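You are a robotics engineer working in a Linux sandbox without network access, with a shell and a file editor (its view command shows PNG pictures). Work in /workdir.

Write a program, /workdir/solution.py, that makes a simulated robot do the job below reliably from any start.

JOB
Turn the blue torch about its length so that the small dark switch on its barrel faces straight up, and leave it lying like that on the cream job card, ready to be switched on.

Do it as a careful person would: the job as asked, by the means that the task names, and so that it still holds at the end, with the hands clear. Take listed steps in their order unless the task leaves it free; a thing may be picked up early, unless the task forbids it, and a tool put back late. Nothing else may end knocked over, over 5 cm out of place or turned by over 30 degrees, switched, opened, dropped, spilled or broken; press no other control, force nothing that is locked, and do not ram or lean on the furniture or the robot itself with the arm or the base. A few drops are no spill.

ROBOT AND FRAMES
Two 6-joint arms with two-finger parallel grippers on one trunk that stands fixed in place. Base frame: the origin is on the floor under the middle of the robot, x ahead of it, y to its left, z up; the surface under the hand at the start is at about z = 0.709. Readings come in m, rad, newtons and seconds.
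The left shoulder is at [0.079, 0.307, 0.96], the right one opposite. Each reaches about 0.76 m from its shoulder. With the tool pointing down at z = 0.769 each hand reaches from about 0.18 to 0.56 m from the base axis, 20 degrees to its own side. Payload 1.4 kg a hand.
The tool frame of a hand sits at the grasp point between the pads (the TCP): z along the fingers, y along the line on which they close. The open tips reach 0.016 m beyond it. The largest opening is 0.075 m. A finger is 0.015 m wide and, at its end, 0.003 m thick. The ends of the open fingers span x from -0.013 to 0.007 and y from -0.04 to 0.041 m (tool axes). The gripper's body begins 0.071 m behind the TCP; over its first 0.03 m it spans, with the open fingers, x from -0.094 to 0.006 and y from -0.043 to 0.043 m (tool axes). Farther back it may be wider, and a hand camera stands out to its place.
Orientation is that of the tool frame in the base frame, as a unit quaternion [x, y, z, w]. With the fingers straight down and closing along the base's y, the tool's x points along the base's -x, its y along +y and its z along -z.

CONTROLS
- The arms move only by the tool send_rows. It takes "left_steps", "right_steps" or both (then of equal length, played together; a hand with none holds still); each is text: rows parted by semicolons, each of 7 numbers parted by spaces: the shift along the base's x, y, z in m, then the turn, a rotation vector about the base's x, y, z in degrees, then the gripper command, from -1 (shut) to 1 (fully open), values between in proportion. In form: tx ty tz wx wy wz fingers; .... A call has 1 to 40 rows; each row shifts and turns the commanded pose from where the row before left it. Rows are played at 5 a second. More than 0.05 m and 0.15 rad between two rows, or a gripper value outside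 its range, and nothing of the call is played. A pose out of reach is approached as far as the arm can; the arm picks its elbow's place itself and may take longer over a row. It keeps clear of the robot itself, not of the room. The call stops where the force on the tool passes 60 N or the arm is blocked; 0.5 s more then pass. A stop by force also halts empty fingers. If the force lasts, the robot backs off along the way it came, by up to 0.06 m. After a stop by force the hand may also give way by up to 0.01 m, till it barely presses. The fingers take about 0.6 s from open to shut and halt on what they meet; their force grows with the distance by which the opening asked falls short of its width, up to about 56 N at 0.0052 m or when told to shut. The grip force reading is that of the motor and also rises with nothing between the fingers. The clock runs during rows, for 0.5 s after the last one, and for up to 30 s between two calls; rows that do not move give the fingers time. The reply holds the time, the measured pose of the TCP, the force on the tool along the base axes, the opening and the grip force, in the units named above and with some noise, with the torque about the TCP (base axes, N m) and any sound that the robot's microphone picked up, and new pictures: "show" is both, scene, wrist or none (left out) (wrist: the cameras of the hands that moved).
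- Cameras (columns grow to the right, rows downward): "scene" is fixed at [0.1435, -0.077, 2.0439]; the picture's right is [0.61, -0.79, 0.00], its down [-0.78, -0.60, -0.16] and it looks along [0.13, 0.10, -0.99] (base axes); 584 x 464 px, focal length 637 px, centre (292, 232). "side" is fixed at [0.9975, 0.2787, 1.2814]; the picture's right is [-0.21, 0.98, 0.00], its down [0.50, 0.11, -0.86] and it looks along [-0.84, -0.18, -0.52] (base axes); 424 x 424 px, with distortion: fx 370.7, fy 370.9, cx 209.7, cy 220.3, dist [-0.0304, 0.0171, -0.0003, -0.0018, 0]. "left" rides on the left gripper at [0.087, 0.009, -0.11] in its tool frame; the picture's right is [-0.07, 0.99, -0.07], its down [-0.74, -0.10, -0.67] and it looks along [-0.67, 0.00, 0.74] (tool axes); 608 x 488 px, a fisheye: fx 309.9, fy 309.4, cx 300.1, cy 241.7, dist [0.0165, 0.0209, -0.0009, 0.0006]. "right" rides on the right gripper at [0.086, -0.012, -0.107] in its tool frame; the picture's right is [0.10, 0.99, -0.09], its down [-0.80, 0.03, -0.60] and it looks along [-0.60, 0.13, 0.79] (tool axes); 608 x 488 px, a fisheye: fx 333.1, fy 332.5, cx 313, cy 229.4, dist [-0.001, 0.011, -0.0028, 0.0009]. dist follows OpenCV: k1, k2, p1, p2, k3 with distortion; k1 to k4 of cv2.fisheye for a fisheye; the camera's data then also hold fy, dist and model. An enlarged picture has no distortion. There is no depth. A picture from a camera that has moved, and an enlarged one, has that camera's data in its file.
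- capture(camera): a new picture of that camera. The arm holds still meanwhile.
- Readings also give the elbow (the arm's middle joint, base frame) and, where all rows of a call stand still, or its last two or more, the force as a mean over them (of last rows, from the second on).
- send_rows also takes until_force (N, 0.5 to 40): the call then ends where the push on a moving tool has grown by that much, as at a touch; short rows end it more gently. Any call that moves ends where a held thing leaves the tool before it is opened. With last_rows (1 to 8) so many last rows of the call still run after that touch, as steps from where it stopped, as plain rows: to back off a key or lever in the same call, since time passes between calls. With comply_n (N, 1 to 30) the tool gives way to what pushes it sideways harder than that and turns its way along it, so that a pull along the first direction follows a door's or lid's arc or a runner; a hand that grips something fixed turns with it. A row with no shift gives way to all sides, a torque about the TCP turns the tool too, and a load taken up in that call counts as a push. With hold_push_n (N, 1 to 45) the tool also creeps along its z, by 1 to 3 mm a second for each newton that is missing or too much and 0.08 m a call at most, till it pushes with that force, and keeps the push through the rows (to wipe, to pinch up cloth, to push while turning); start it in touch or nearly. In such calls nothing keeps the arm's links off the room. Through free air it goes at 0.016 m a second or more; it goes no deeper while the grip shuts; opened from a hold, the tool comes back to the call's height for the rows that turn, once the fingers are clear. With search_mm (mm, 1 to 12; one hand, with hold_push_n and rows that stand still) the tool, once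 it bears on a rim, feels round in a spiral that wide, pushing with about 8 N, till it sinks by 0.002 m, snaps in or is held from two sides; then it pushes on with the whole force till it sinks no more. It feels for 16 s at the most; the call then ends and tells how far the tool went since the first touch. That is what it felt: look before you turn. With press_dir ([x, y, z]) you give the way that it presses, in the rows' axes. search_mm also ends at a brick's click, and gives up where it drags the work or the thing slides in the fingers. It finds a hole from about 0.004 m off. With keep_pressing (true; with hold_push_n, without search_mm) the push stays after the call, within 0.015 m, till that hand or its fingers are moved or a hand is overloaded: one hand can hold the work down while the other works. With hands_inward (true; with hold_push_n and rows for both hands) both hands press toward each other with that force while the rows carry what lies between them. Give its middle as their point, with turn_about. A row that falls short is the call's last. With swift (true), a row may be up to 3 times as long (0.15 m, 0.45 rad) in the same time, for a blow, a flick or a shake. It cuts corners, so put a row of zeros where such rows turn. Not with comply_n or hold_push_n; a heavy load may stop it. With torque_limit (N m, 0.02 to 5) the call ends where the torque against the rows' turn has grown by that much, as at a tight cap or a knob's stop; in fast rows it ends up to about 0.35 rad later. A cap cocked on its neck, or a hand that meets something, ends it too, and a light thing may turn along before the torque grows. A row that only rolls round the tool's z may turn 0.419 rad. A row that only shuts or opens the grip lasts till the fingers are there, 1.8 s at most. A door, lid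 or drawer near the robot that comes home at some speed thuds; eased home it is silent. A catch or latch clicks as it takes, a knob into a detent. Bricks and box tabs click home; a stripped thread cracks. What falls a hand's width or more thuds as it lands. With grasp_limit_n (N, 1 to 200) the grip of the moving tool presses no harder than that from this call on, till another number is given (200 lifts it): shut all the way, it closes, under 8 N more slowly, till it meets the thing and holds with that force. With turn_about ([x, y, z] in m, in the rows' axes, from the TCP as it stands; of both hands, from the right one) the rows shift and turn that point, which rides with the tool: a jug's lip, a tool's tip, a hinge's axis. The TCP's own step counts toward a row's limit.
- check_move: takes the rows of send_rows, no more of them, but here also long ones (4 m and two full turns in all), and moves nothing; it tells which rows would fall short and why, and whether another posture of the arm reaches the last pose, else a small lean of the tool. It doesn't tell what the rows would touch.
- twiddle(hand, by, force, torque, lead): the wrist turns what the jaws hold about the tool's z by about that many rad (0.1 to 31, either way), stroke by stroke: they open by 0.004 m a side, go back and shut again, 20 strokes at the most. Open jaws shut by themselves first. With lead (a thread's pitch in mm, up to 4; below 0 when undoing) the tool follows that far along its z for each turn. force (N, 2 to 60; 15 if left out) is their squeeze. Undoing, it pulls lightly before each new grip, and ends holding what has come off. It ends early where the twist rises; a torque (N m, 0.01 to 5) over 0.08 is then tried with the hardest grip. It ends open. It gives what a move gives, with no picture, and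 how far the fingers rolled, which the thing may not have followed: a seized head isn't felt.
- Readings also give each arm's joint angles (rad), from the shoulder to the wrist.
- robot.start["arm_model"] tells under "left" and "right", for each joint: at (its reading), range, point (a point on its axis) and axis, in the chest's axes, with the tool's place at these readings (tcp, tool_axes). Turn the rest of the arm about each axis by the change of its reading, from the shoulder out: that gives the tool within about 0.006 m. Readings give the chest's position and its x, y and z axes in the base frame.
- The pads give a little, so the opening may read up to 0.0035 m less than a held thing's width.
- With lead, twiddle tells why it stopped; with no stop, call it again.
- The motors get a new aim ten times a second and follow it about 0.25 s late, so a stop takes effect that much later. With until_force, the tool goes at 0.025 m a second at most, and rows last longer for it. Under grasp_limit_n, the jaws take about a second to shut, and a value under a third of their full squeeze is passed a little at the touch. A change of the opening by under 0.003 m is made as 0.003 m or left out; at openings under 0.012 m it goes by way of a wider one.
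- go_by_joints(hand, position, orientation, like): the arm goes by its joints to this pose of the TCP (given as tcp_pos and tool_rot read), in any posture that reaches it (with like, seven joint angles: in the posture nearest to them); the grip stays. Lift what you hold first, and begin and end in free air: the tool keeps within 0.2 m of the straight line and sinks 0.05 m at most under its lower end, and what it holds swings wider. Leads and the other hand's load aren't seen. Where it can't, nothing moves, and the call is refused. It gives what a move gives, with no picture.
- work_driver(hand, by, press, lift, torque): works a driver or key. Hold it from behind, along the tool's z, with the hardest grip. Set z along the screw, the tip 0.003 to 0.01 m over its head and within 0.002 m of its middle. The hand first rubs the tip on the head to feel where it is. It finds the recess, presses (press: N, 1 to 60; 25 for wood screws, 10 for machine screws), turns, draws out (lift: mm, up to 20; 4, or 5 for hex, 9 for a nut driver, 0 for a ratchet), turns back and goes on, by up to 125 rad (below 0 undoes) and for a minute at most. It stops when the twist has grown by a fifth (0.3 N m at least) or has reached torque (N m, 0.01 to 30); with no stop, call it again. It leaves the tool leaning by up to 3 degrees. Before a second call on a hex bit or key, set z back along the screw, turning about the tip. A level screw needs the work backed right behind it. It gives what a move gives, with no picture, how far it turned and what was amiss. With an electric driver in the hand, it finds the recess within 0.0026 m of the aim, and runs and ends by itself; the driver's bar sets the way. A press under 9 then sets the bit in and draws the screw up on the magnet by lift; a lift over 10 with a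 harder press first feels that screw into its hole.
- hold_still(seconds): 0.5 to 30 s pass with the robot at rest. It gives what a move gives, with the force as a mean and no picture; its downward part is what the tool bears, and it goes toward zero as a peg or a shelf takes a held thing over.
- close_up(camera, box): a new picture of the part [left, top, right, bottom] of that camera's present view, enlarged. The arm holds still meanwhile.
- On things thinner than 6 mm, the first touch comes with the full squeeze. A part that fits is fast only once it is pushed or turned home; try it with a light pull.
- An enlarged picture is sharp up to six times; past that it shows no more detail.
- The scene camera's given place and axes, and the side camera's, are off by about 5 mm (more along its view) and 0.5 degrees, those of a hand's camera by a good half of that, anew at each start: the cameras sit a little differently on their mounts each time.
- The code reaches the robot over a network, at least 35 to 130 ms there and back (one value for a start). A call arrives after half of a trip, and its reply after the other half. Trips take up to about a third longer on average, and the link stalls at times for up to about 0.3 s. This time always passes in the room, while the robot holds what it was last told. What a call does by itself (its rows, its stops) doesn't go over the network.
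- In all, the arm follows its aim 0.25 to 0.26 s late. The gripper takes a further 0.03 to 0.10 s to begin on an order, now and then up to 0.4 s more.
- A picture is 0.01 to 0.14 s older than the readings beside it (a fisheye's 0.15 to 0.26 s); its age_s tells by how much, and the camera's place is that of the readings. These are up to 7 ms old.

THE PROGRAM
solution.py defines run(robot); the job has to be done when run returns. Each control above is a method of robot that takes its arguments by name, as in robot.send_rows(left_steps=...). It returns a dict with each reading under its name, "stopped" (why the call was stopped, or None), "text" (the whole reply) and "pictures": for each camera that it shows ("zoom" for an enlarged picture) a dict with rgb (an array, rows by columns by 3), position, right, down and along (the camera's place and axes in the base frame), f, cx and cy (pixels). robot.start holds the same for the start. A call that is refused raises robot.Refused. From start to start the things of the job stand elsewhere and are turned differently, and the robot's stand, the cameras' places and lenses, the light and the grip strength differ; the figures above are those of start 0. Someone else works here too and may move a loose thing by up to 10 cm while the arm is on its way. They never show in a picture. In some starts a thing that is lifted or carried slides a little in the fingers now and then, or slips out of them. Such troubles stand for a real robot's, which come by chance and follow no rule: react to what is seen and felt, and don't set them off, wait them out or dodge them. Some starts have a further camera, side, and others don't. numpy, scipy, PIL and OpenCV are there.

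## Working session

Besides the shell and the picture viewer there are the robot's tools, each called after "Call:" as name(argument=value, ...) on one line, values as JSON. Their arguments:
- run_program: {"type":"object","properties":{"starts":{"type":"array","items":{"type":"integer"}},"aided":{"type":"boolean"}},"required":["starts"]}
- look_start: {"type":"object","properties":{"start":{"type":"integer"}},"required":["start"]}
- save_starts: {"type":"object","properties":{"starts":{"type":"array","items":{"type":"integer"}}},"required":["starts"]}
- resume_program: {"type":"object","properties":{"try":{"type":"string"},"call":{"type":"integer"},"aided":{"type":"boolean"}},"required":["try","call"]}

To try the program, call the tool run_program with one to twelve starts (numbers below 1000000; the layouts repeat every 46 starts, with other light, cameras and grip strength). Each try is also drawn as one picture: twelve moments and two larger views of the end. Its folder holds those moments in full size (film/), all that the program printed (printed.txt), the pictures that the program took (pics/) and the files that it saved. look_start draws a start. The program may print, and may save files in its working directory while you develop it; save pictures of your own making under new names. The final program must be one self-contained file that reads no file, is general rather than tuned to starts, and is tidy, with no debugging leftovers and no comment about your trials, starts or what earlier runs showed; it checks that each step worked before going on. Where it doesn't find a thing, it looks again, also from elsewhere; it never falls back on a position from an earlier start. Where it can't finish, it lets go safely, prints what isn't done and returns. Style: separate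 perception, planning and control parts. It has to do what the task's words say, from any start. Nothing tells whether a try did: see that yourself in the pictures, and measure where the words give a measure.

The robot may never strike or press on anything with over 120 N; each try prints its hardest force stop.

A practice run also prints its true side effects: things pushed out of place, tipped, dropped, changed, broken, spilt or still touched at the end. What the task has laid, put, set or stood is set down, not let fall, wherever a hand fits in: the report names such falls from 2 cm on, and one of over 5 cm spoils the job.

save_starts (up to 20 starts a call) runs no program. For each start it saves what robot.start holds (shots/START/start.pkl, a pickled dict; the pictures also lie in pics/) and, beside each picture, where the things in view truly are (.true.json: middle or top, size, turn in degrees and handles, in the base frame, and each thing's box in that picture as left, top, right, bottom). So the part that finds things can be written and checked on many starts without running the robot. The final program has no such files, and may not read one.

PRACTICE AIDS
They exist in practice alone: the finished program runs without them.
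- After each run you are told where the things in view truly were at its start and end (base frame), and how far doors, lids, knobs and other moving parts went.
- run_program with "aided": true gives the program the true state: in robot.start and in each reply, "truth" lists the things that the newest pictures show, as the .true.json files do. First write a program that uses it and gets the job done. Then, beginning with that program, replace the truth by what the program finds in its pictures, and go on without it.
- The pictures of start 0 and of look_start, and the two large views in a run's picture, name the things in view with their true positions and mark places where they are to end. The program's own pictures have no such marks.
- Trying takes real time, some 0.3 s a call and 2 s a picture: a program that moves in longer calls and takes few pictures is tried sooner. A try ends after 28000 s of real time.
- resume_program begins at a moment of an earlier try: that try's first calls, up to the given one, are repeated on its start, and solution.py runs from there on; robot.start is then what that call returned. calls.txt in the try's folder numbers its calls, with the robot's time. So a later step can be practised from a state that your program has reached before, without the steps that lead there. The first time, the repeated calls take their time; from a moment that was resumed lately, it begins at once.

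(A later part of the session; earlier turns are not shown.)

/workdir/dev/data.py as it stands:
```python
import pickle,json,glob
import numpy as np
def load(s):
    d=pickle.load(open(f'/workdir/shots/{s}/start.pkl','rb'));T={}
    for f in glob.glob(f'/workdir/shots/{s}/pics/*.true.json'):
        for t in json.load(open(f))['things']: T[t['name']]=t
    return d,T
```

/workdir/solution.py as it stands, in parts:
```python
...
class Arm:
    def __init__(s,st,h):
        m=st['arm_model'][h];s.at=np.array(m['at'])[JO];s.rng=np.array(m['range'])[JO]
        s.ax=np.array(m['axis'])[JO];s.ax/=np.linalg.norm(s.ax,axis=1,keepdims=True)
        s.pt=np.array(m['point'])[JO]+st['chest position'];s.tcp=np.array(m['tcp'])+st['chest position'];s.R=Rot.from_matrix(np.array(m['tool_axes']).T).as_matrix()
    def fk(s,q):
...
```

```bash
mkdir -p /workdir/src && cd /workdir/src && cat > p0_geometry.py <<'E'
"""Lay the blue torch on the cream job card with its switch on top."""

from dataclasses import dataclass, replace

import cv2
import numpy as np
from scipy import ndimage
from scipy.optimize import least_squares
from scipy.spatial.transform import Rotation

# ======================================================================
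# Geometry. Poses are 4 x 4 matrices; most functions take stacks of them.
# ======================================================================

DEG = np.pi / 180
X, Y, Z = np.eye(3)
SIDES = {"left": 1, "right": -1}
REAL_JOINTS = [0, 1, 3, 4, 5, 6]
FINGERS_DOWN = np.diag([-1.0, 1.0, -1.0, 1.0])
TIP_REACH = 0.016
FULL_OPENING = 0.075


def wrap(angle):
    return (angle + np.pi) % (2 * np.pi) - np.pi


def norm(vectors):
    return np.linalg.norm(vectors, axis=-1)


def unit(vectors):
    return vectors / (norm(vectors)[..., None] + 1e-12)


def angle_about(axis, start, end):
    """Signed angle from start to end, seen along axis."""
    along = (start * end).sum(-1) - (start @ axis) * (end @ axis)
    return np.arctan2(np.cross(start, end) @ axis, along)


def shift(x=0.0, y=0.0, z=0.0):
    offset = np.stack(np.broadcast_arrays(x, y, z), -1)
    pose = np.tile(np.eye(4), offset.shape[:-1] + (1, 1))
    pose[..., :3, 3] = offset
    return pose


def turn(axis, angle, point=(0.0, 0.0, 0.0)):
    x, y, z = axis
    twist = np.array([[0, -z, y, 0], [z, 0, -x, 0], [-y, x, 0, 0], [0, 0, 0, 0.0]])
    twist[:3, 3] = -twist[:3, :3] @ point
    angle = np.asarray(angle)[..., None, None]
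    return np.eye(4) + np.sin(angle) * twist + (1 - np.cos(angle)) * (twist @ twist)


def make_pose(position, rotation):
    pose = np.eye(4)
    pose[:3, :3], pose[:3, 3] = rotation.as_matrix(), position
    return pose


def apply(pose, points):
    return points @ np.swapaxes(pose[..., :3, :3], -1, -2) + pose[..., None, :3, 3]


class Arm:
    """Kinematics of one arm: a swivel, three parallel hinges and a two-axis wrist."""

    def __init__(self, start, side):
        model = start["arm_model"][side]
        chest = np.array(start["chest position"])
        self.side = side
        self.zero = np.array(model["at"])[REAL_JOINTS]
        self.limits = np.array(model["range"])[REAL_JOINTS]
        self.axes = unit(np.array(model["axis"])[REAL_JOINTS])
        self.points = np.array(model["point"])[REAL_JOINTS] + chest
        self.tool = make_pose(model["tcp"] + chest, Rotation.from_matrix(np.transpose(model["tool_axes"])))
        self.wrist = self.points[4] + self.axes[4] * ((self.points[5] - self.points[4]) @ self.axes[4])

    def pose(self, joints):
        pose = self.tool
        for i in reversed(range(6)):
            pose = turn(self.axes[i], joints[..., i] - self.zero[i], self.points[i]) @ pose
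        return pose

    def _in_plane(self, vectors):
        """Vectors as complex numbers that the hinges turn by a phase."""
        return vectors @ Z + 1j * (vectors @ np.cross(self.axes[1], Z))

    def _bend_at_zero(self):
        upper, fore = self._in_plane(np.diff(self.points[1:4], axis=0))
        return np.angle(fore / upper)

    def solve(self, pose):
        """Elbow-up joint angles for a tool pose; slack() tells whether they are usable."""
        axes, points = self.axes, self.points
        motion = pose @ np.linalg.inv(self.tool)
        wrist = apply(motion, self.wrist[None])[..., 0, :]
        swivel = angle_about(axes[0], self.wrist - points[0], wrist - points[0])
        motion = turn(axes[0], -swivel, points[0]) @ motion
        wrist = apply(motion, self.wrist[None])[..., 0, :]
        last_axis = motion[..., :3, :3] @ axes[5]
        pitch = np.angle(self._in_plane(last_axis) / self._in_plane(axes[5]))
        upper, fore = self._in_plane(np.diff(points[1:4], axis=0))
        span = self._in_plane(wrist - points[1]) - self._in_plane(self.wrist - points[3]) * np.exp(1j * pitch)
        cosine = (abs(span) ** 2 - abs(upper) ** 2 - abs(fore) ** 2) / (2 * abs(upper * fore))
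        elbow = np.arccos(np.clip(cosine, -1, 1)) - self._bend_at_zero()
        shoulder = np.angle(span / (upper + fore * np.exp(1j * elbow)))
        motion = turn(axes[1], -pitch) @ motion
        sway = angle_about(axes[4], axes[5], motion[..., :3, :3] @ axes[5])
        motion = turn(axes[4], -sway) @ motion
        spin = angle_about(axes[5], axes[4], motion[..., :3, :3] @ axes[4])
        return self.zero + np.stack([swivel, shoulder, elbow, pitch - shoulder - elbow, sway, spin], -1)

    def slack(self, joints):
        """Angle left before a joint meets its end or the elbow is all but straight."""
        to_ends = np.minimum(joints - self.limits[:, 0], self.limits[:, 1] - joints).min(-1)
        return np.minimum(to_ends, joints[..., 2] - self.zero[2] + self._bend_at_zero() - 0.2)


E
cat > p1_perception.py <<'E'
# ======================================================================
# Perception
# ======================================================================

# Outline of the torch, in torch lengths: (distance from the lens, radius).
PROFILE = np.array([
    (0, 0), (0, 0.118), (0.012, 0.132), (0.225, 0.132), (0.26, 0.127), (0.365, 0.09),
    (0.85, 0.09), (0.87, 0.085), (0.895, 0.092), (0.98, 0.092), (0.997, 0.065), (1, 0)])
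BARREL_RADIUS = 0.092
RESTING_HEIGHT = 0.119
RESTING_PITCH = 3 * DEG
USUAL_LENGTH = 0.165
USUAL_CARD = (0.148, 0.105)


@dataclass
class Torch:
    """Its x runs from lens to tail; roll is the switch's angle from straight up about x."""
    centre: np.ndarray
    yaw: float
    pitch: float
    length: float
    roll: float = 0.0

    @classmethod
    def at(cls, pose, length):
        yaw, pitch, roll = Rotation.from_matrix(pose[:3, :3]).as_euler("ZYX")
        return cls(pose[:3, 3], yaw, pitch, length, roll)

    def level_pose(self):
        return shift(*self.centre) @ turn(Z, self.yaw) @ turn(Y, self.pitch)

    def pose(self):
        return self.level_pose() @ turn(X, self.roll)

    def axis_points(self, stations):
        return apply(self.level_pose(), np.outer(np.subtract(stations, 0.5) * self.length, X))

    def landmarks(self):
        return self.axis_points([0, 1])


@dataclass
class Card:
    """Its x runs along the long side; it lies on the bench, so it also gives the bench's height."""
    centre: np.ndarray
    yaw: float
    size: np.ndarray

    @classmethod
    def between(cls, corners):
        """From four corners in the order of landmarks()."""
        along = (corners[0] + corners[3] - corners[1] - corners[2]) / 2
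        across = (corners[0] + corners[1] - corners[2] - corners[3]) / 2
        return cls(corners.mean(0), np.arctan2(along[1], along[0]), norm(np.array([along, across])))

    def pose(self):
        return shift(*self.centre) @ turn(Z, self.yaw)

    def landmarks(self):
        signs = np.array([(1, 1, 0), (-1, 1, 0), (-1, -1, 0), (1, -1, 0)])
        return apply(self.pose(), signs * np.append(self.size, 0) / 2)

    def margin(self, points):
        """How far points lie inside the card's edge, seen from above."""
        local = (points - self.centre) @ self.pose()[:3, :2]
        return (self.size / 2 - abs(local)).min(-1)


class View:
    """One picture with its lens model and its colours measured against the grey of the room."""

    def __init__(self, camera, picture, joints=None):
        self.camera, self.joints = camera, joints
        axes = np.column_stack([picture["right"], picture["down"], picture["along"]])
        self.read_pose = self.pose = make_pose(picture["position"], Rotation.from_matrix(axes))
        self.focal = np.array([picture["f"], picture.get("fy", picture["f"])])
        self.middle = np.array([picture["cx"], picture["cy"]]) - 0.5
        self.fisheye = picture.get("model") == "fisheye"
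        self.distortion = np.array(picture.get("dist", np.zeros(5)), float)

        image = cv2.GaussianBlur(picture["rgb"].astype(np.float32), (0, 0), 0.7)
        self.extent = np.array(image.shape[1::-1])
        samples = image[::3, ::3].reshape(-1, 3) + 1
        grey = np.median(samples, 0)
        for spread in (0.3, 0.15):
            ratio = samples / grey
            plain = (np.ptp(ratio, axis=1) <= spread * ratio.max(1)) & (abs(ratio.mean(1) - 1.3) < 0.6)
            grey = np.median(samples[plain], 0) if plain.any() else grey
        red, green, blue = np.moveaxis(image / grey, -1, 0)
        self.light = (red + green) / 2
        self.blue = blue - red
        self.tint = self.blue / (blue + red + 0.3)
        self.pink = (red - green) / (red + green + 0.3)

    def _distort(self, flat):
        x, y = np.moveaxis(flat, -1, 0)
        square = x * x + y * y
        if self.fisheye:
            return flat * np.polyval([*self.distortion[::-1], 1], square)[..., None]
        k1, k2, p1, p2, k3 = self.distortion
        gain = np.polyval([k3, k2, k1, 1], np.minimum(square, 1)) + 2 * (p1 * y + p2 * x)
        return flat * gain[..., None] + square[..., None] * [p2, p1]

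    def rays(self, pixels):
        """Unit rays through pixels, in the camera's axes."""
        flat = seen = (pixels - self.middle) / self.focal
        for _ in range(12):
            flat = flat + 0.7 * (seen - self._distort(flat))
        angle = (norm(flat) if self.fisheye else np.arctan(norm(flat)))[..., None]
        return np.concatenate([unit(flat) * np.sin(angle), np.cos(angle)], -1)

    def bearings(self, points):
        return unit((points - self.pose[:3, 3]) @ self.pose[:3, :3])

    def project(self, points):
        rays = self.bearings(points)
        angle = np.minimum(np.arctan2(norm(rays[..., :2]), rays[..., 2]), 1.5)[..., None]
        flat = unit(rays[..., :2]) * (angle if self.fisheye else np.tan(angle))
        return self._distort(flat) * self.focal + self.middle

    def on_plane(self, pixels, height):
        rays = self.rays(pixels) @ self.pose[:3, :3].T
        return self.pose[:3, 3] + rays * (height - self.pose[2, 3]) / np.minimum(rays[..., 2:], -0.05)

    def pixel_size(self, point):
        return norm(point - self.pose[:3, 3]) / self.focal[0]

    def frames(self, pixels, border=4):
        return ((pixels >= border) & (pixels < self.extent - border)).all(-1)


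def sample(image, pixels):
    return ndimage.map_coordinates(image, [pixels[..., 1], pixels[..., 0]], order=1, mode="nearest")


def blobs(mask, least):
    """The connected parts of a mask that have at least so many pixels."""
    labels, _ = ndimage.label(mask)
    return [labels == label for label in np.flatnonzero(np.bincount(labels.ravel()) >= least) if label]


def outline(view, mask, strength):
    """Sub-pixel points, with tangents, where strength falls off at the rim of a mask."""
    points, tangents = [np.zeros((0, 2))], [np.zeros((0, 2))]
    steps = np.arange(-3, 3.1, 0.5)
    for contour in cv2.findContours(mask.astype(np.uint8), cv2.RETR_EXTERNAL, cv2.CHAIN_APPROX_NONE)[0]:
        rim = contour[:, 0].astype(float)
        if len(rim) < 30:
            continue
        tangent = unit(ndimage.gaussian_filter1d(rim, 2.5, axis=0, order=1, mode="wrap"))
        outward = tangent[:, ::-1] * [-1, 1]
        fall = -np.diff(sample(strength, rim[:, None] + steps[:, None] * outward[:, None]))
        weight = np.maximum(fall, 0) ** 2 + 1e-12
        edge = rim + outward * (weight @ (steps[1:] - 0.25) / weight.sum(1))[:, None]
        points.append(edge[view.frames(rim)])
        tangents.append(tangent[view.frames(rim)])
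    return np.concatenate(points), np.concatenate(tangents)


def profile_distances(step=0.004):
    """Table of the signed distance to PROFILE, for stations from -1 to 2 and radii up to 1."""
    grid = np.stack(np.meshgrid(np.arange(-1, 2, step), np.arange(0, 1, step), indexing="ij"), -1)
    distance = np.full(grid.shape[:2], np.inf)
    for start, stretch in zip(PROFILE, np.diff(PROFILE, axis=0)):
        share = np.clip((grid - start) @ stretch / (stretch @ stretch), 0, 1)
        distance = np.minimum(distance, norm(grid - start - share[..., None] * stretch))
    inside = grid[..., 1] < np.interp(grid[..., 0], *PROFILE[1:].T, left=0)
    table = np.where(inside, -distance, distance)
    return lambda station, radius: sample(table, np.stack([radius, station + 1], -1) / step)


DISTANCE_TO_PROFILE = profile_distances()


def silhouette_gaps(view, rays, torch):
    """By how many pixels each ray passes outside the torch (below zero: inside)."""
    camera = np.linalg.inv(torch.level_pose()) @ view.pose
    origin, rays = camera[:3, 3] / torch.length + X / 2, rays @ camera[:3, :3].T
    crossing = -(rays[:, 1:] @ origin[1:]) / ((rays[:, 1:] ** 2).sum(1) + 1e-9)
    nearest = np.outer(np.clip(origin[0] + crossing * rays[:, 0], 0, 1), X)
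    depth, span = ((nearest - origin) * rays).sum(1), 0.35
    for count in (25, 9, 9):
        depths = depth[:, None] + np.linspace(-span, span, count)
        points = origin + depths[..., None] * rays[:, None]
        gaps = DISTANCE_TO_PROFILE(points[..., 0], norm(points[..., 1:]))
        depth, span = depths[np.arange(len(rays)), gaps.argmin(1)], span * 2 / (count - 1)
    return gaps.min(1) / np.maximum(depth, 0.2) * view.focal[0]


def fit_torch(view, rays, guess, pitch_spread=3 * DEG):
    """Fit the torch's silhouette to outline rays; gives the torch and the share of rays on it."""
    def build(values):
        return replace(guess, centre=guess.centre + values[:3], yaw=guess.yaw + values[3],
                       pitch=guess.pitch + values[4])

    def residuals(values, scale):
        gaps = silhouette_gaps(view, rays, build(values)) / scale
        return np.append(np.sign(gaps) * np.sqrt(np.log1p(gaps ** 2)), values[4] / pitch_spread)

    pixels = guess.length / view.pixel_size(guess.centre)
    tolerance = 0.8 + 0.004 * pixels
    values = np.zeros(5)
    for scale in (0.08 * pixels, 0.02 * pixels, tolerance / 2):
        values = least_squares(residuals, values, args=(scale,), x_scale=[0.01] * 3 + [0.1] * 2,
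                               ftol=1e-3, max_nfev=15).x
    torch = build(values)
    return torch, np.mean(abs(silhouette_gaps(view, rays, torch)) < tolerance)


def blue_blobs(view):
    for blob in blobs(ndimage.binary_opening(view.tint > 0.14), 150):
        bright = ndimage.binary_opening(blob & (view.blue > 0.3 * np.percentile(view.blue[blob], 75)))
        yield from blobs(ndimage.binary_fill_holes(ndimage.binary_closing(bright, iterations=2)), 150)


def outline_rays(view, blob, count=120):
    edge, _ = outline(view, blob, view.blue)
    return view.rays(edge[::len(edge) // count + 1])


def covered_share(view, blob, torch):
    """How much of the torch's length falls on the blob."""
    pixels = view.project(torch.axis_points(np.linspace(0.04, 0.97, 20)))
    return np.mean(view.frames(pixels, 0) & (sample(blob.astype(np.float32), pixels) > 0.5))


def find_torch(view, bench, length):
    """The blue shape in a view that has the outline and about the size of the lying torch."""
    best, best_score = None, 0.55
    height = bench + 0.03
    for blob in blue_blobs(view):
        area = view.on_plane(np.argwhere(blob)[::5, ::-1], height)
        middle = area.mean(0)
        along, across = np.linalg.svd(area - middle, full_matrices=False)[2][:2]
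        reach = (area - middle) @ along
        rays = outline_rays(view, blob)
        if not 0.6 < np.ptp(reach) / length < 1.7 or np.ptp(area @ across) > 0.7 * length or len(rays) < 40:
            continue
        middle = middle + along * (reach.max() + reach.min()) / 2
        for tail in (along, -along):
            torch, score = fit_torch(view, rays, Torch(middle, np.arctan2(tail[1], tail[0]), RESTING_PITCH, length))
            nearness = (view.pose[2, 3] - torch.centre[2]) / (view.pose[2, 3] - height)
            if score > best_score and 0.65 < nearness < 1.5 and covered_share(view, blob, torch) >= 0.8:
                best, best_score = torch, score
    return best


def card_sides(view, blob, bench):
    """Four lines around a pale blob on the bench, as (normal, offset, whether a real edge was seen)."""
    pixels, tangents = outline(view, blob, view.light)
    if len(pixels) < 60:
        return None
    points = view.on_plane(pixels, bench)
    grain = view.pixel_size(points.mean(0))
    normals = unit(np.cross(view.on_plane(pixels + tangents, bench) - points, Z))[:, :2]
    points = points[:, :2]
    hull = cv2.convexHull(points.astype(np.float32))
    outer = np.array([cv2.pointPolygonTest(hull, tuple(point), True) for point in points]) < 2 * grain
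    heading = np.angle(((normals[outer] @ [1, 1j]) ** 4).sum()) / 4
    sides = []
    for angle in heading + np.arange(4) * np.pi / 2:
        outward = np.array([np.cos(angle), np.sin(angle)])
        side = (outward, (points @ outward).max(), False)
        edge = points[outer & (normals @ outward > np.cos(20 * DEG))]
        if len(edge) >= 12:
            dx, dy, *through = cv2.fitLine((edge / grain).astype(np.float32), cv2.DIST_WELSCH, 0.7, 0.01, 1e-4)[:, 0]
            normal = np.array([dy, -dx]) * np.sign(outward @ [dy, -dx])
            offset = normal @ through * grain
            on_line = edge[abs(edge @ normal - offset) < grain]
            if len(on_line) >= 12 and np.ptp(on_line @ [dx, dy]) > 0.03 and normal @ outward > np.cos(12 * DEG):
                side = (normal, offset, True)
        sides.append(side)
    return sides


def pale_blobs(view):
    """Bright patches at several thresholds; parts that only the torch divides count as one."""
    blue = ndimage.binary_dilation(view.tint > 0.08, iterations=3)
    for level in (1.45, 1.8, 2.3):
        pale = ndimage.binary_opening((view.light > level) & (abs(view.tint + 0.09) < 0.15))
        pale = ndimage.binary_fill_holes(pale)
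        yield from blobs(pale, 500)
        for blob in blobs(pale | blue, 500):
            if len(blobs(blob & pale, 60)) > 1:
                yield blob & pale


def find_card(view, bench, size, tolerance):
    """Corners of the printed cream rectangle of about that size, and whether all its edges were seen."""
    best, best_score = (None, False), -np.inf
    for blob in pale_blobs(view):
        sides = card_sides(view, blob, bench)
        if sides is None:
            continue
        normals, offsets, seen = map(np.array, zip(*sides))
        corners = np.array([[*np.linalg.solve(normals[[i - 1, i]], offsets[[i - 1, i]]), bench] for i in range(4)])
        if np.diff(Card.between(corners).size) > 0:
            corners = np.roll(corners, 1, axis=0)
        card = Card.between(corners)
        scale = card.size / size
        whole = seen.all() and abs(scale - 1).max() < tolerance and np.ptp(scale) < tolerance / 2
        if seen.sum() < 2 or scale.max() > 1 + tolerance or scale.prod() < 0.5:
            continue
        grid = np.mgrid[-0.44:0.45:0.02, -0.42:0.43:0.03, 0:1].reshape(3, -1).T * np.append(card.size, 0)
        pixels = view.project(apply(card.pose(), grid))
        inside = sample(blob.astype(np.float32), pixels) > 0.99
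        if inside.mean() < 0.4:
            continue
        pixels = pixels[inside]
        paper = cv2.morphologyEx(view.light, cv2.MORPH_CLOSE, np.ones((9, 9)))
        ink = np.mean(sample(view.light, pixels) < 0.88 * sample(paper, pixels))
        cream = -np.percentile(sample(view.tint, pixels), 25)
        score = 2 * whole + inside.mean() - np.ptp(scale) - abs(scale - 1).max()
        DEBUG.append((card, seen, whole, inside.mean(), ink, cream, np.median(sample(view.pink, pixels)), np.median(sample(view.light, pixels)), score))
        if ink > 0.02 and cream > 0.02 and score > best_score:
            best, best_score = (corners, whole), score
    return best

DEBUG = []
E
cd /workdir/dev && cat > build.sh <<'E'
#!/bin/bash
# build.sh [hooks]
cd /workdir && cat src/p[0-9]_*.py > dev/sol.py
if [ -n "$1" ]; then cat dev/sol.py dev/$1.py > solution.py; fi
E
chmod +x build.sh && ./build.sh && cat > t_det.py <<'E'
import sys,time
from sol import *
import sol
from data import load
np.set_printoptions(precision=3,suppress=True,linewidth=200)
d,T=load(0);A=Arm(d,'right');rng=np.random.default_rng(0)
q=rng.uniform([-1,0,.5,-1,.7,-2],[1,1.5,2,1,2.4,2],(1000,6));e=abs(A.solve(A.pose(q))-q).max(1);print('ik',np.percentile(e,[50,80,90,99]))
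for s in range(int(sys.argv[1]),int(sys.argv[2])):
    d,T=load(s);t=T['torch'];c=T['job card'];line=f'{s:2d}'
    for cam in('scene','side','left','right'):
        v=View(cam,d['pictures'][cam]);t0=time.time()
        f=find_torch(v,c['centre'][2],t['size'][0]/1.012);t1=time.time();sol.DEBUG.clear()
        k,w=find_card(v,c['centre'][2],np.array(USUAL_CARD),.3);t2=time.time()
        line+=f' |{cam[:2]} '+(f"T{norm(f.centre-t['centre'])*1e3:3.0f},{wrap(f.yaw-(t['yaw']+180)*DEG)/DEG:4.0f}" if f else ' '*9)+(f" {'C' if w else 'c'}{norm(k.mean(0)-c['centre'])*1e3:4.0f}" if k is not None else ' '*6)+f' {t1-t0:.1f} {t2-t1:.1f}'
    print(line)
E
(OMP_NUM_THREADS=1 python t_det.py 0 18 > a.txt 2>&1 & OMP_NUM_THREADS=1 python t_det.py 18 36 > b.txt 2>&1; wait; cat a.txt b.txt)
```

```text
ik [0.    0.    0.    0.001]
 0 |sc T  5,   0 C   4 0.3 0.1 |si T  5,   0 C   3 0.1 0.1 |le                 0.2 0.1 |ri T 21,  -5 C  19 0.2 0.1
 1 |sc T  5,  -3 C   2 0.3 0.1 |si T  5,  -3 C   1 0.2 0.0 |le T 11,  -3 c  14 0.1 0.1 |ri T  6,  -5 C   6 0.2 0.1
 2 |sc           c   7 0.6 0.1 |si T  5,   0 C   2 0.1 0.0 |le T 14,  -1 C  25 0.2 0.1 |ri T 26,   0 C  26 0.4 0.1
 3 |sc T 17,   0 C   6 0.3 0.1 |si T  7,   0 C   5 0.1 0.1 |le T 28,  -5 c  47 0.1 0.1 |ri T  8,  -0 C   8 0.2 0.1
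 4 |sc           C   1 0.2 0.1 |si T  6,   0 C   2 0.2 0.1 |le T 15,   1 C  28 0.2 0.1 |ri T 11,  -0 C   4 0.3 0.1
 5 |sc T 15,   0 c  16 0.2 0.1 |si T 11,   0 C   8 0.1 0.1 |le T  8,   3 c   6 0.2 0.1 |ri T 22,   1       0.5 0.1
 6 |sc T  7,  -0 c  14 0.2 0.1 |si T 11,  -0 C   9 0.1 0.0 |le T 12,  -4 C  20 0.1 0.1 |ri           C  14 0.5 0.1
 7 |sc T  8,   0 C   3 0.2 0.1 |si T 22,   0 C  11 0.1 0.1 |le T 58,  -1       0.5 0.1 |ri T 20,  -0 C  13 0.2 0.1
 8 |sc T  7,   0 C   9 0.1 0.1 |si T 11,  -1 C  11 0.3 0.0 |le T 13,   4 C  28 0.2 0.1 |ri T 10,   0 C   6 0.6 0.1
 9 |sc T 11,   0 C  10 0.2 0.1 |si T  8,   1 C   6 0.1 0.1 |le T 20,  -1       0.2 0.1 |ri T 28,   1 C  21 0.2 0.1
10 |sc T  4,   1 c  22 0.1 0.1 |si T 14,   2 C   7 0.3 0.1 |le T 12,   2 C  11 0.1 0.1 |ri T 17,  -2 C  14 0.5 0.1
11 |sc T  8,   1 C   8 0.3 0.1 |si T  9,   1 C   4 0.3 0.1 |le T 13,   3 C  21 0.1 0.1 |ri T 18,   0 C  16 0.2 0.1
12 |sc T 18,   1 C  12 0.1 0.1 |si T  8,   1 C   4 0.2 0.0 |le T 22,  -1 C  29 0.2 0.1 |ri T 28,   3 C  25 0.2 0.1
13 |sc T 10,   0 C   6 0.2 0.1 |si           C   3 0.7 0.1 |le T 14,   1 c  41 0.2 0.1 |ri           C  17 0.1 0.1
14 |sc T 13,  -0 C   8 0.3 0.1 |si T 15,  -0 C   0 0.1 0.1 |le T 44,  -1       0.5 0.1 |ri           C  10 0.2 0.1
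15 |sc T 18,   1 C  12 0.1 0.1 |si T 57,  -4 C   8 0.1 0.1 |le T220,  14 c  18 0.2 0.1 |ri           C   2 0.1 0.1
16 |sc T 17,   1 C   4 0.1 0.1 |si T 16,   1 C   2 0.3 0.1 |le T 17,  -4 C   5 0.2 0.1 |ri T 23,   3 c  16 0.5 0.1
17 |sc T  3,  -0 C   3 0.3 0.1 |si T 88,  -1 C   7 0.3 0.1 |le T 20,   1 C  41 0.3 0.1 |ri T 28,  -0 C  16 0.2 0.1
ik [0.    0.    0.    0.001]
18 |sc T 26,   1 C  12 0.1 0.1 |si T171,  -1 C   4 0.5 0.1 |le T 14,   5 C  36 0.3 0.1 |ri T 14,  -2 c  11 0.3 0.1
19 |sc T 23,   0 C   5 0.2 0.1 |si T  8,   0 C   1 0.3 0.1 |le T 15,  -2 c  63 0.2 0.1 |ri           C  35 0.3 0.1
20 |sc T 19,  -0 C   5 0.1 0.1 |si T  3,   0 C   2 0.1 0.0 |le           c  76 0.3 0.1 |ri T142,   2 C  16 0.2 0.1
21 |sc T  9,  -0 C   5 0.1 0.1 |si           C   4 0.2 0.1 |le T 12,  -1 C  14 0.2 0.1 |ri T  6,   1 C   6 0.4 0.1
22 |sc T 16,   0 C  17 0.2 0.1 |si T  4,  -0 C   5 0.1 0.0 |le           C  36 0.2 0.1 |ri           C  23 0.1 0.1
23 |sc T  8,   0 C   1 0.1 0.1 |si T 25,  -1 C   3 0.1 0.0 |le T  6,   0       0.3 0.1 |ri           C  29 0.0 0.1
24 |sc T  4,   0 C   3 0.1 0.1 |si T  8,   1 C   9 0.2 0.1 |le T  2,   1 C   2 0.2 0.1 |ri T 45,   4 C  58 0.4 0.1
25 |sc T  9,   1 C  10 0.1 0.1 |si T  9,   1 C   5 0.1 0.1 |le                 0.2 0.1 |ri T 12,  -0 C  12 0.3 0.1
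26 |sc T  7,  -4 C   4 0.1 0.1 |si T  8,  -3 C   7 0.2 0.1 |le                 0.2 0.1 |ri T 12,  -4 c  11 0.5 0.1
27 |sc T 18,  -0 c  14 0.1 0.1 |si T 68,   0 C   1 0.5 0.1 |le T  3,   0 C   6 0.1 0.1 |ri T 26,   1 C  31 0.4 0.1
28 |sc T 10,   0 C   6 0.3 0.1 |si T 11,   0 C   3 0.1 0.1 |le           c  21 0.7 0.1 |ri           C  31 0.2 0.1
29 |sc T 20,   0 C   8 0.1 0.1 |si T 28,   0 C   3 0.3 0.1 |le T 30,   6 c  17 0.2 0.1 |ri T  6,  -1 C   3 0.4 0.1
30 |sc T 15,   1 C  16 0.1 0.1 |si T 14,   0 C   3 0.1 0.1 |le           C   6 0.3 0.1 |ri           C  39 0.1 0.1
31 |sc T  7,   0 c   7 0.1 0.1 |si T 62,   1 C  20 0.6 0.1 |le T 37,  -3       0.1 0.1 |ri           C  14 0.3 0.1
32 |sc T  9,   0 C   6 0.1 0.1 |si T278,   4 C  12 0.2 0.1 |le T  9,   1 C   8 0.3 0.1 |ri T 23,  -3 C  23 0.3 0.1
33 |sc T  6,  -0 C   5 0.3 0.1 |si T 16,   0 C   5 0.3 0.1 |le T 28,   3       0.1 0.1 |ri           C  12 0.2 0.1
34 |sc T  9,   0 C   6 0.1 0.1 |si T  8,   1 C   6 0.2 0.1 |le T  6,   6 C  27 0.2 0.1 |ri T  7,   3 C   9 0.2 0.1
35 |sc T 17,  -0 C  10 0.4 0.1 |si T 23,  -2 C   4 0.2 0.1 |le T 12,  -2       0.2 0.1 |ri T 14,   1 C  11 0.2 0.1
```

```bash
cd /workdir/dev && cat > viz.py <<'E'
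from sol import *
def wire(im,v,t,o,k,col=(255,255,0)):
    a=np.linspace(0,2*np.pi,40)
    for s,r in PROFILE[[2,3,5,9]]:
        P=apply(t.pose(),np.c_[0*a+s-.5,r*np.sin(a),r*np.cos(a)]*t.length)
        cv2.polylines(im,[np.int32((v.project(P)-o+.5)*k)],True,col,1)
def tile(rgb,v,centre,rad=.12,t=None,corners=None,label='',size=300,edges=True):
    c=v.project(np.array(centre));h=rad/v.pixel_size(np.array(centre));o=c-h;k=size/2/h
    im=cv2.warpAffine(rgb,np.array([[k,0,(.5-o[0])*k],[0,k,(.5-o[1])*k]]),(size,size),flags=cv2.INTER_CUBIC)
    if edges:
        for b in blue_blobs(v):
            for p in v.project(apply(v.pose,outline_rays(v,b))): cv2.circle(im,tuple(np.int32((p-o+.5)*k)),1,(255,0,0),-1)
    if t: wire(im,v,t,o,k)
    if corners is not None: cv2.polylines(im,[np.int32((v.project(corners)-o+.5)*k)],True,(0,255,0),1)
    cv2.putText(im,label,(3,14),0,.45,(0,255,0),1);return im
def save(T,cols=6,f='c.png'):
    while len(T)%cols: T.append(0*T[0])
    cv2.imwrite(f,np.vstack([np.hstack(T[i:i+cols]) for i in range(0,len(T),cols)])[...,::-1])
E
python - <<'E'
from viz import *
from data import load
O=[]
for s,cam in[(6,'right'),(13,'right'),(14,'right'),(14,'left'),(15,'left'),(15,'right'),(19,'right'),(20,'left'),(20,'right'),(22,'left'),(22,'right'),(23,'right'),(28,'left'),(28,'right'),(30,'left'),(30,'right'),(31,'right'),(33,'right'),(13,'side'),(17,'side'),(18,'side'),(21,'side'),(31,'side'),(32,'side')]:
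    d,T=load(s);t=T['torch'];c=T['job card'];v=View(cam,d['pictures'][cam])
    f=find_torch(v,c['centre'][2],t['size'][0]/1.012)
    O.append(tile(d['pictures'][cam]['rgb'],v,t['centre'],.13,f,label=f'{s} {cam}',size=280))
save(O)
E
```

```text
(no output)
```

View /workdir/dev/c.png

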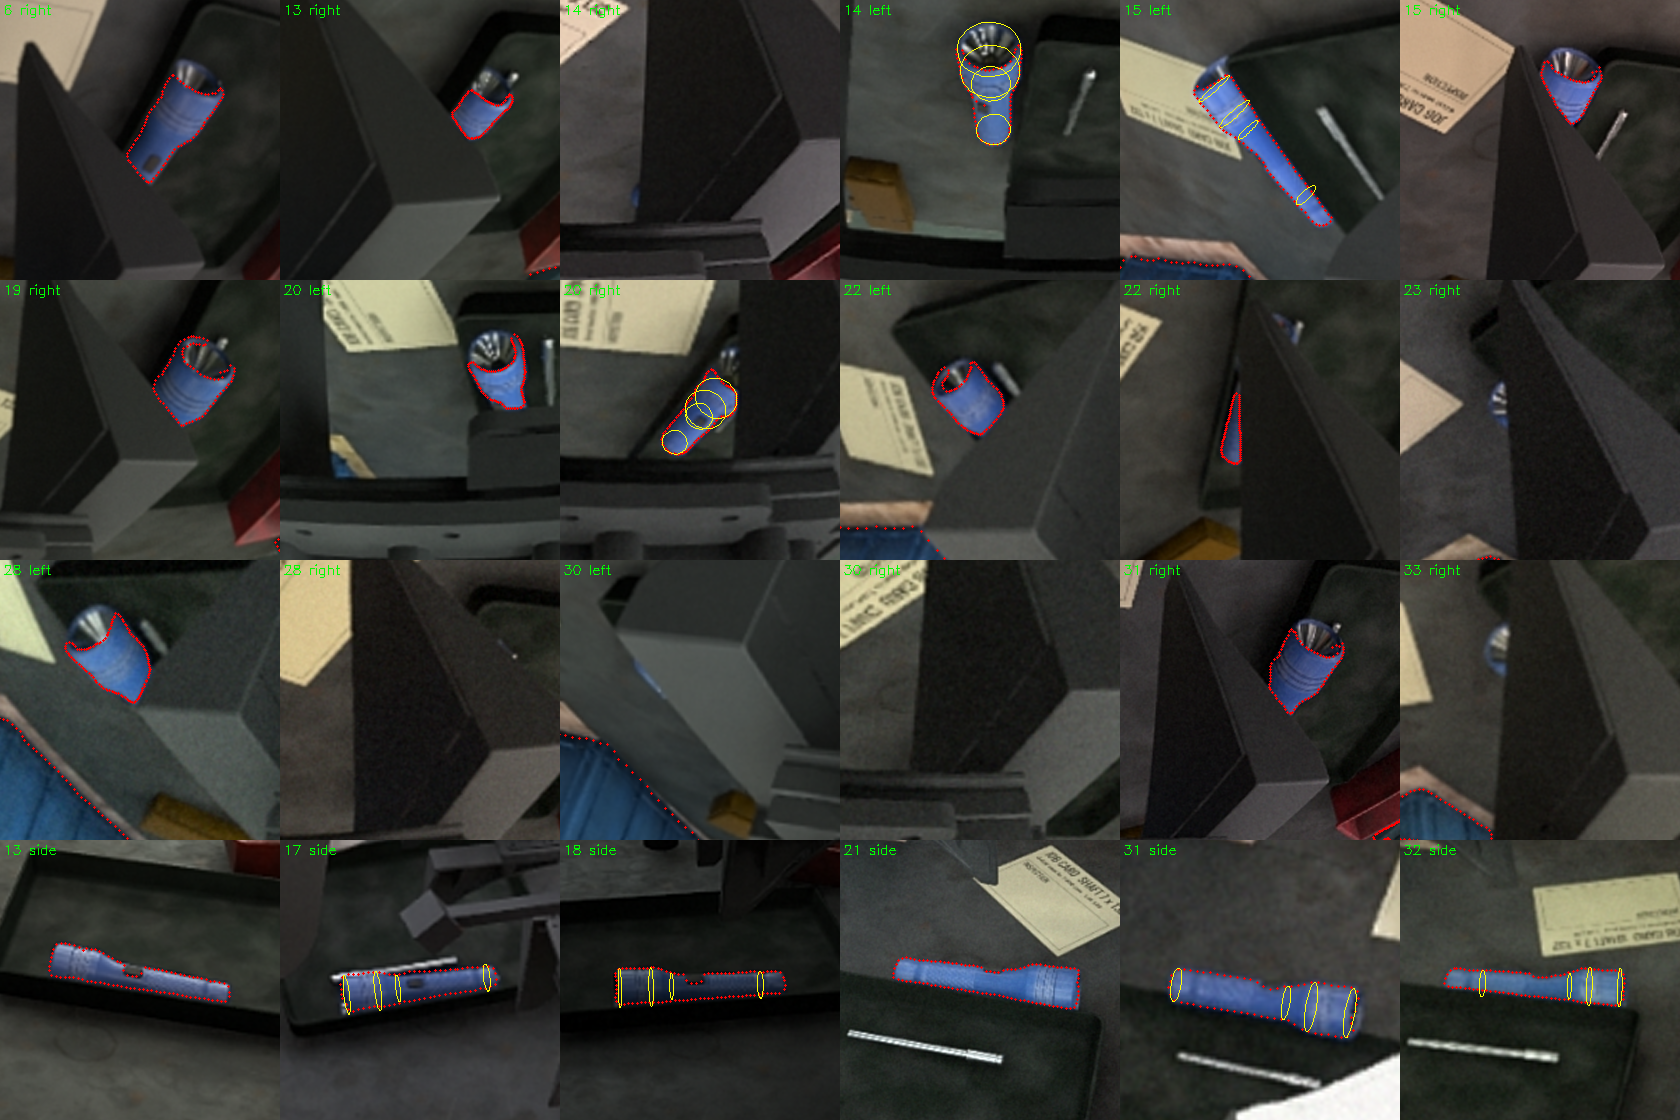

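```bash
cd /workdir && python - <<'E'
import re
f='src/p1_perception.py';s=open(f).read()
a=s.index('def fit_torch');b=s.index('def blue_blobs')
s=s[:a]+'''def fit_torch(view, rays, guess):
    """Fit the torch's silhouette to outline rays; gives the torch and a score of at most 1.

    Rays inside the silhouette may come from what hides the torch, so they count far less than rays outside.
    """
    def build(values):
        return replace(guess, centre=guess.centre + values[:3], yaw=guess.yaw + values[3],
                       pitch=guess.pitch + values[4])

    def residuals(values, scale):
        gaps = silhouette_gaps(view, rays, build(values)) / scale
        return np.append(gaps / (1 + gaps ** 2) ** np.where(gaps > 0, 0.25, 0.5), values[4] / (2 * DEG))

    pixels = guess.length / view.pixel_size(guess.centre)
    tolerance = 0.7 + 0.004 * pixels
    values = np.zeros(5)
    for scale in (0.15 * pixels, 0.03 * pixels, 0.7 * tolerance):
        values = least_squares(residuals, values, args=(scale,), x_scale=[0.01] * 3 + [0.1] * 2,
                               ftol=1e-3, max_nfev=20).x
    torch = build(values)
    gaps = silhouette_gaps(view, rays, torch)
    return torch, np.mean(abs(gaps) < tolerance) - 2 * np.mean(gaps > 2 * tolerance)


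'''+s[b:]
s=s.replace("best, best_score = None, 0.55","best, best_score = None, 0.45")
s=s.replace("            if score > best_score and 0.65","            DEBUG.append((torch, score, nearness, covered_share(view, blob, torch)))\n            if score > best_score and 0.65")
open(f,'w').write(s)
E
cd dev && ./build.sh && cat > t_det2.py <<'E'
import sys,time
from sol import *
import sol
from data import load
for s in range(int(sys.argv[1]),int(sys.argv[2])):
    d,T=load(s);t=T['torch'];c=T['job card'];line=f'{s:2d}'
    for cam in('scene','side','left','right'):
        v=View(cam,d['pictures'][cam]);sol.DEBUG.clear()
        f=find_torch(v,c['centre'][2],t['size'][0]/1.012)
        sc=[x[1] for x in sol.DEBUG if x[0] is f]
        ot=max([x[1] for x in sol.DEBUG if x[3]>=.8 and .65<x[2]<1.5 and (norm(x[0].centre-t['centre'])>.15 or abs(wrap(x[0].yaw-(t['yaw']+180)*DEG))>1)]+[0])
        line+=f' |{cam[:2]} '+(f"T{norm(f.centre-t['centre'])*1e3:3.0f},{wrap(f.yaw-(t['yaw']+180)*DEG)/DEG:4.0f} {sc[0]:.2f}" if f else ' '*14)+(f' ({ot:.2f})' if ot>.3 else ' '*7)
    print(line)
E
(OMP_NUM_THREADS=1 python t_det2.py 0 18 > a.txt 2>&1 & OMP_NUM_THREADS=1 python t_det2.py 18 36 > b.txt 2>&1; wait; cat a.txt b.txt)
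```

```text
 0 |sc T  3,   0 0.99        |si T  4,   0 0.94        |le                       |ri T 19,  -2 0.85       
 1 |sc T  5,  -3 1.00 (0.78) |si T  5,  -3 1.00        |le T 11,  -3 1.00        |ri T  5,  -5 0.99       
 2 |sc T426, 180 0.64 (0.64) |si T  5,   1 0.95        |le T 14,  -1 0.96        |ri T 25,   1 0.93 (0.35)
 3 |sc T 16,   0 0.84        |si T  6,   0 0.83 (0.47) |le T 28,  -5 0.93        |ri T  7,  -0 0.83       
 4 |sc                       |si T  6,   0 1.00        |le T 16,   1 0.90        |ri T  8,   1 0.85       
 5 |sc T 14,   0 1.00        |si T 10,   0 0.91        |le T  8,   3 0.83        |ri T 22,   1 0.93 (0.89)
 6 |sc T  6,  -0 0.84 (0.34) |si T 10,  -0 0.92        |le T 12,  -4 1.00        |ri                      
 7 |sc T  5,   0 0.89        |si T 21,   0 0.92        |le T 11,  -0 0.51        |ri T 19,   0 0.98       
 8 |sc T  8,   0 0.87        |si T  8,   0 0.94        |le T 13,   4 0.85        |ri T  9,   1 0.96 (0.46)
 9 |sc T 11,   0 0.93        |si T  8,   1 0.95        |le T 20,  -1 0.99        |ri T 28,   1 0.98       
10 |sc T  5,   1 0.88        |si T 12,   1 0.88        |le T 12,   2 0.91        |ri T 16,  -0 0.85       
11 |sc T 11,   1 0.78        |si T  9,   1 1.00        |le T 13,   3 0.92        |ri T 17,   1 0.94       
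12 |sc T 17,   1 1.00        |si T  8,   1 0.94        |le T 22,  -1 0.87        |ri T 28,   3 0.95       
13 |sc T 10,   0 0.98        |si T  8, 177 0.53 (0.53) |le T 16,   1 0.67        |ri                      
14 |sc T 12,  -0 0.99        |si T 13,   0 1.00        |le T 40,  -0 0.62        |ri                      
15 |sc T 15,   0 0.83        |si T 33,  -2 0.79 (0.41) |le                (0.45) |ri                      
16 |sc T 16,   1 0.98        |si T 14,   1 1.00        |le T 17,  -4 0.91        |ri T 23,   3 0.95 (0.77)
17 |sc T  3,   0 0.90        |si T 41,  -3 0.66 (0.41) |le T 20,   1 0.97        |ri T 18,   2 0.70       
18 |sc T 27,   1 0.91        |si T 30,  -1 0.53 (0.45) |le T 14,   5 1.00        |ri T 12,  -1 0.91       
19 |sc T 18,   0 0.86        |si T  8,   0 1.00 (0.46) |le T 14,  -2 0.68        |ri                      
20 |sc T 19,   0 1.00        |si T  3,   0 1.00        |le                       |ri T 64,   3 0.59       
21 |sc T  7,   0 0.96        |si T 17,   1 0.53        |le T 11,  -2 0.93        |ri T  7,   1 0.95       
22 |sc T 16,   0 1.00        |si T  4,   0 0.97        |le                       |ri                      
23 |sc T  8,   0 1.00        |si T 24,  -1 1.00        |le T  6,   1 0.84 (0.42) |ri                      
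24 |sc T  3,   0 1.00        |si T  7,   1 0.94 (0.49) |le T  2,   1 0.93        |ri T 45,   5 0.93 (0.66)
25 |sc T  9,   1 1.00        |si T  7,   1 0.93        |le                       |ri T 12,  -0 0.98       
26 |sc T  7,  -3 1.00        |si T  9,  -3 0.99 (0.34) |le                       |ri T 12,  -4 0.83       
27 |sc T 17,  -0 1.00        |si T  3,   3 0.64 (0.32) |le T  3,   0 0.91        |ri T 26,   3 0.88       
28 |sc T 12,   0 0.87        |si T  9,   0 0.99        |le T690, -14 0.45 (0.45) |ri                      
29 |sc T 18,   0 1.00        |si T 23,   0 0.89 (0.40) |le T 20,   3 0.66        |ri T  5,  -1 0.98 (0.50)
30 |sc T 15,   1 1.00        |si T 12,   1 0.94        |le                       |ri                      
31 |sc T  8,   0 0.82        |si T 52,   1 0.94 (0.41) |le T 37,  -3 1.00        |ri                      
32 |sc T  7,   0 0.99        |si T 25,-165 0.50 (0.50) |le T  7,   0 0.81        |ri T 23,  -2 0.97       
33 |sc T  6,  -0 0.98        |si T 12,   0 1.00        |le T 27,   3 0.96        |ri                      
34 |sc T  9,   0 0.95        |si T  9,   1 1.00        |le T  6,   6 0.91        |ri T  6,   4 1.00       
35 |sc T 15,  -0 0.97 (0.62) |si T 18,  -0 0.83        |le T 11,  -4 0.98        |ri T 18,   1 0.78       
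```

```bash
cd /workdir/dev && python - <<'E'
from viz import *
import sol
from data import load
O=[]
for s,cam in[(1,'scene'),(2,'scene'),(5,'right'),(16,'right'),(24,'right'),(35,'scene'),(28,'left'),(29,'right'),(8,'right'),(31,'side'),(15,'left'),(19,'side')]:
    d,T=load(s);t=T['torch'];c=T['job card'];v=View(cam,d['pictures'][cam]);sol.DEBUG.clear()
    f=find_torch(v,c['centre'][2],t['size'][0]/1.012)
    x=max([x for x in sol.DEBUG if x[3]>=.8 and .65<x[2]<1.5 and (s==31 or norm(x[0].centre-t['centre'])>.15 or abs(wrap(x[0].yaw-(t['yaw']+180)*DEG))>1)],key=lambda x:x[1])
    O.append(tile(d['pictures'][cam]['rgb'],v,x[0].centre,.13,x[0],label=f'{s} {cam} {x[1]:.2f} {x[2]:.2f} {x[0].pitch/DEG:.0f}',size=280))
save(O)
E
```

```text
(no output)
```

View /workdir/dev/c.png

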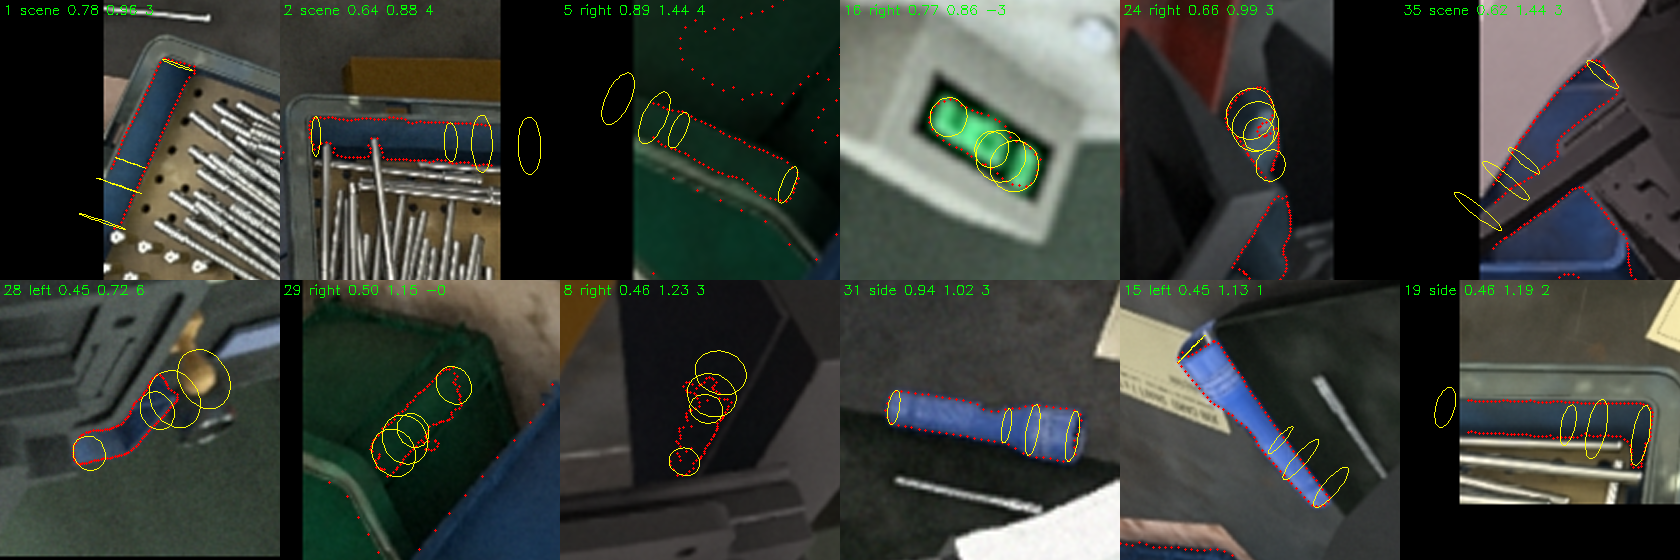

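```bash
cd /workdir && python - <<'E'
f='src/p1_perception.py';s=open(f).read()
s=s.replace("        self.pink = (red - green) / (red + green + 0.3)\n","        self.pink = (red - green) / (red + green + 0.3)\n        self.teal = (green - red) / np.maximum(self.blue, 0.01)\n")
s=s.replace("ndimage.binary_opening(view.tint > 0.14), 150","ndimage.binary_opening((view.tint > 0.14) & (view.teal < 0.7)), 150")
open(f,'w').write(s)
E
cd dev && ./build.sh && python - <<'E'
from sol import *
import sol
from data import load
np.set_printoptions(precision=2,suppress=True,linewidth=200)
A=[];B=[];C=[];D=[]
for s in range(36):
    d,T=load(s);t=T['torch'];c=T['job card']
    for cam in('scene','side','left','right'):
        v=View(cam,d['pictures'][cam])
        for b in blue_blobs(v):
            p=v.on_plane(np.argwhere(b)[:,::-1].mean(0),t['centre'][2])
            (A if norm(p-t['centre'])<.11 else B).append([np.median(v.tint[b]),np.median(v.teal[b]),np.percentile(v.blue[b],75),b.sum(),s,len(cam)])
        sol.DEBUG.clear();find_card(v,c['centre'][2],np.array(USUAL_CARD),.3)
        for x in sol.DEBUG: (C if norm(x[0].centre-c['centre'])<.09 else D).append([x[2],*x[3:],s,len(cam)])
for M in(A,B,C,D): M=np.array(M,float);print(len(M));print(np.percentile(M,[0,2,5,25,50,75,95,98,100],axis=0).T[:-2])
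A=np.array(A);print(A[A[:,2]<.7])
D=np.array(D,float);print(D[(D[:,2]>.02)&(D[:,3]>.02)])
E
```

```text
136
[[   0.23    0.26    0.27    0.3     0.32    0.34    0.36    0.37    0.38]
 [   0.2     0.21    0.22    0.25    0.28    0.3     0.34    0.35    0.36]
 [   0.77    0.84    1.01    1.28    1.4     1.52    1.72    1.85    1.87]
 [ 296.    520.1   742.   1746.5  2805.5  3441.5  5016.   6720.2  7166.  ]]
385
[[    0.15     0.16     0.17     0.21     0.32     0.37     0.44     0.45     0.51]
 [    0.04     0.17     0.31     0.4      0.44     0.56     0.65     0.66     0.68]
 [    0.13     0.27     0.31     0.49     0.68     0.97     1.26     1.37     1.7 ]
 [  153.     165.     194.     613.    2173.    5390.   12650.6  14905.72 22574.  ]]
402
[[ 0.    0.    0.    1.    1.    1.    1.    1.    1.  ]
 [ 0.53  0.67  0.8   0.98  1.    1.    1.    1.    1.  ]
 [ 0.    0.01  0.04  0.11  0.13  0.15  0.18  0.19  0.27]
 [ 0.03  0.06  0.07  0.08  0.1   0.11  0.12  0.13  0.14]
 [-0.03  0.01  0.01  0.02  0.03  0.03  0.04  0.04  0.06]
 [ 2.25  2.4   2.47  2.73  2.95  3.17  3.42  3.61  3.76]
 [ 0.02  0.29  0.56  2.86  2.92  2.95  2.97  2.97  2.98]]
66
[[ 0.    0.    0.    0.    0.    0.    1.    1.    1.  ]
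 [ 0.42  0.44  0.48  0.73  0.9   0.99  1.    1.    1.  ]
 [ 0.    0.    0.    0.    0.    0.03  0.08  0.12  0.4 ]
 [-0.04 -0.03 -0.03 -0.01  0.01  0.09  0.17  0.2   0.21]
 [-0.03 -0.03 -0.02 -0.01  0.    0.05  0.09  0.16  0.19]
 [ 1.54  1.54  1.6   1.89  2.24  2.68  3.56  3.56  3.7 ]
 [-0.88 -0.68 -0.49  0.09  0.35  0.55  2.71  2.81  2.88]]
[]
[[ 0.    0.86  0.04  0.13  0.06  1.93 -0.2   0.    5.  ]
 [ 0.    0.91  0.08  0.02 -0.02  2.28  0.29  4.    4.  ]
 [ 0.    0.82  0.03  0.02 -0.02  2.3   0.21  4.    4.  ]
 [ 0.    0.42  0.02  0.09  0.07  2.3  -0.19 11.    4.  ]
 [ 0.    0.97  0.04  0.13  0.06  2.31 -0.37 12.    4.  ]
 [ 0.    0.87  0.04  0.13  0.06  2.25 -0.18 12.    4.  ]]
```

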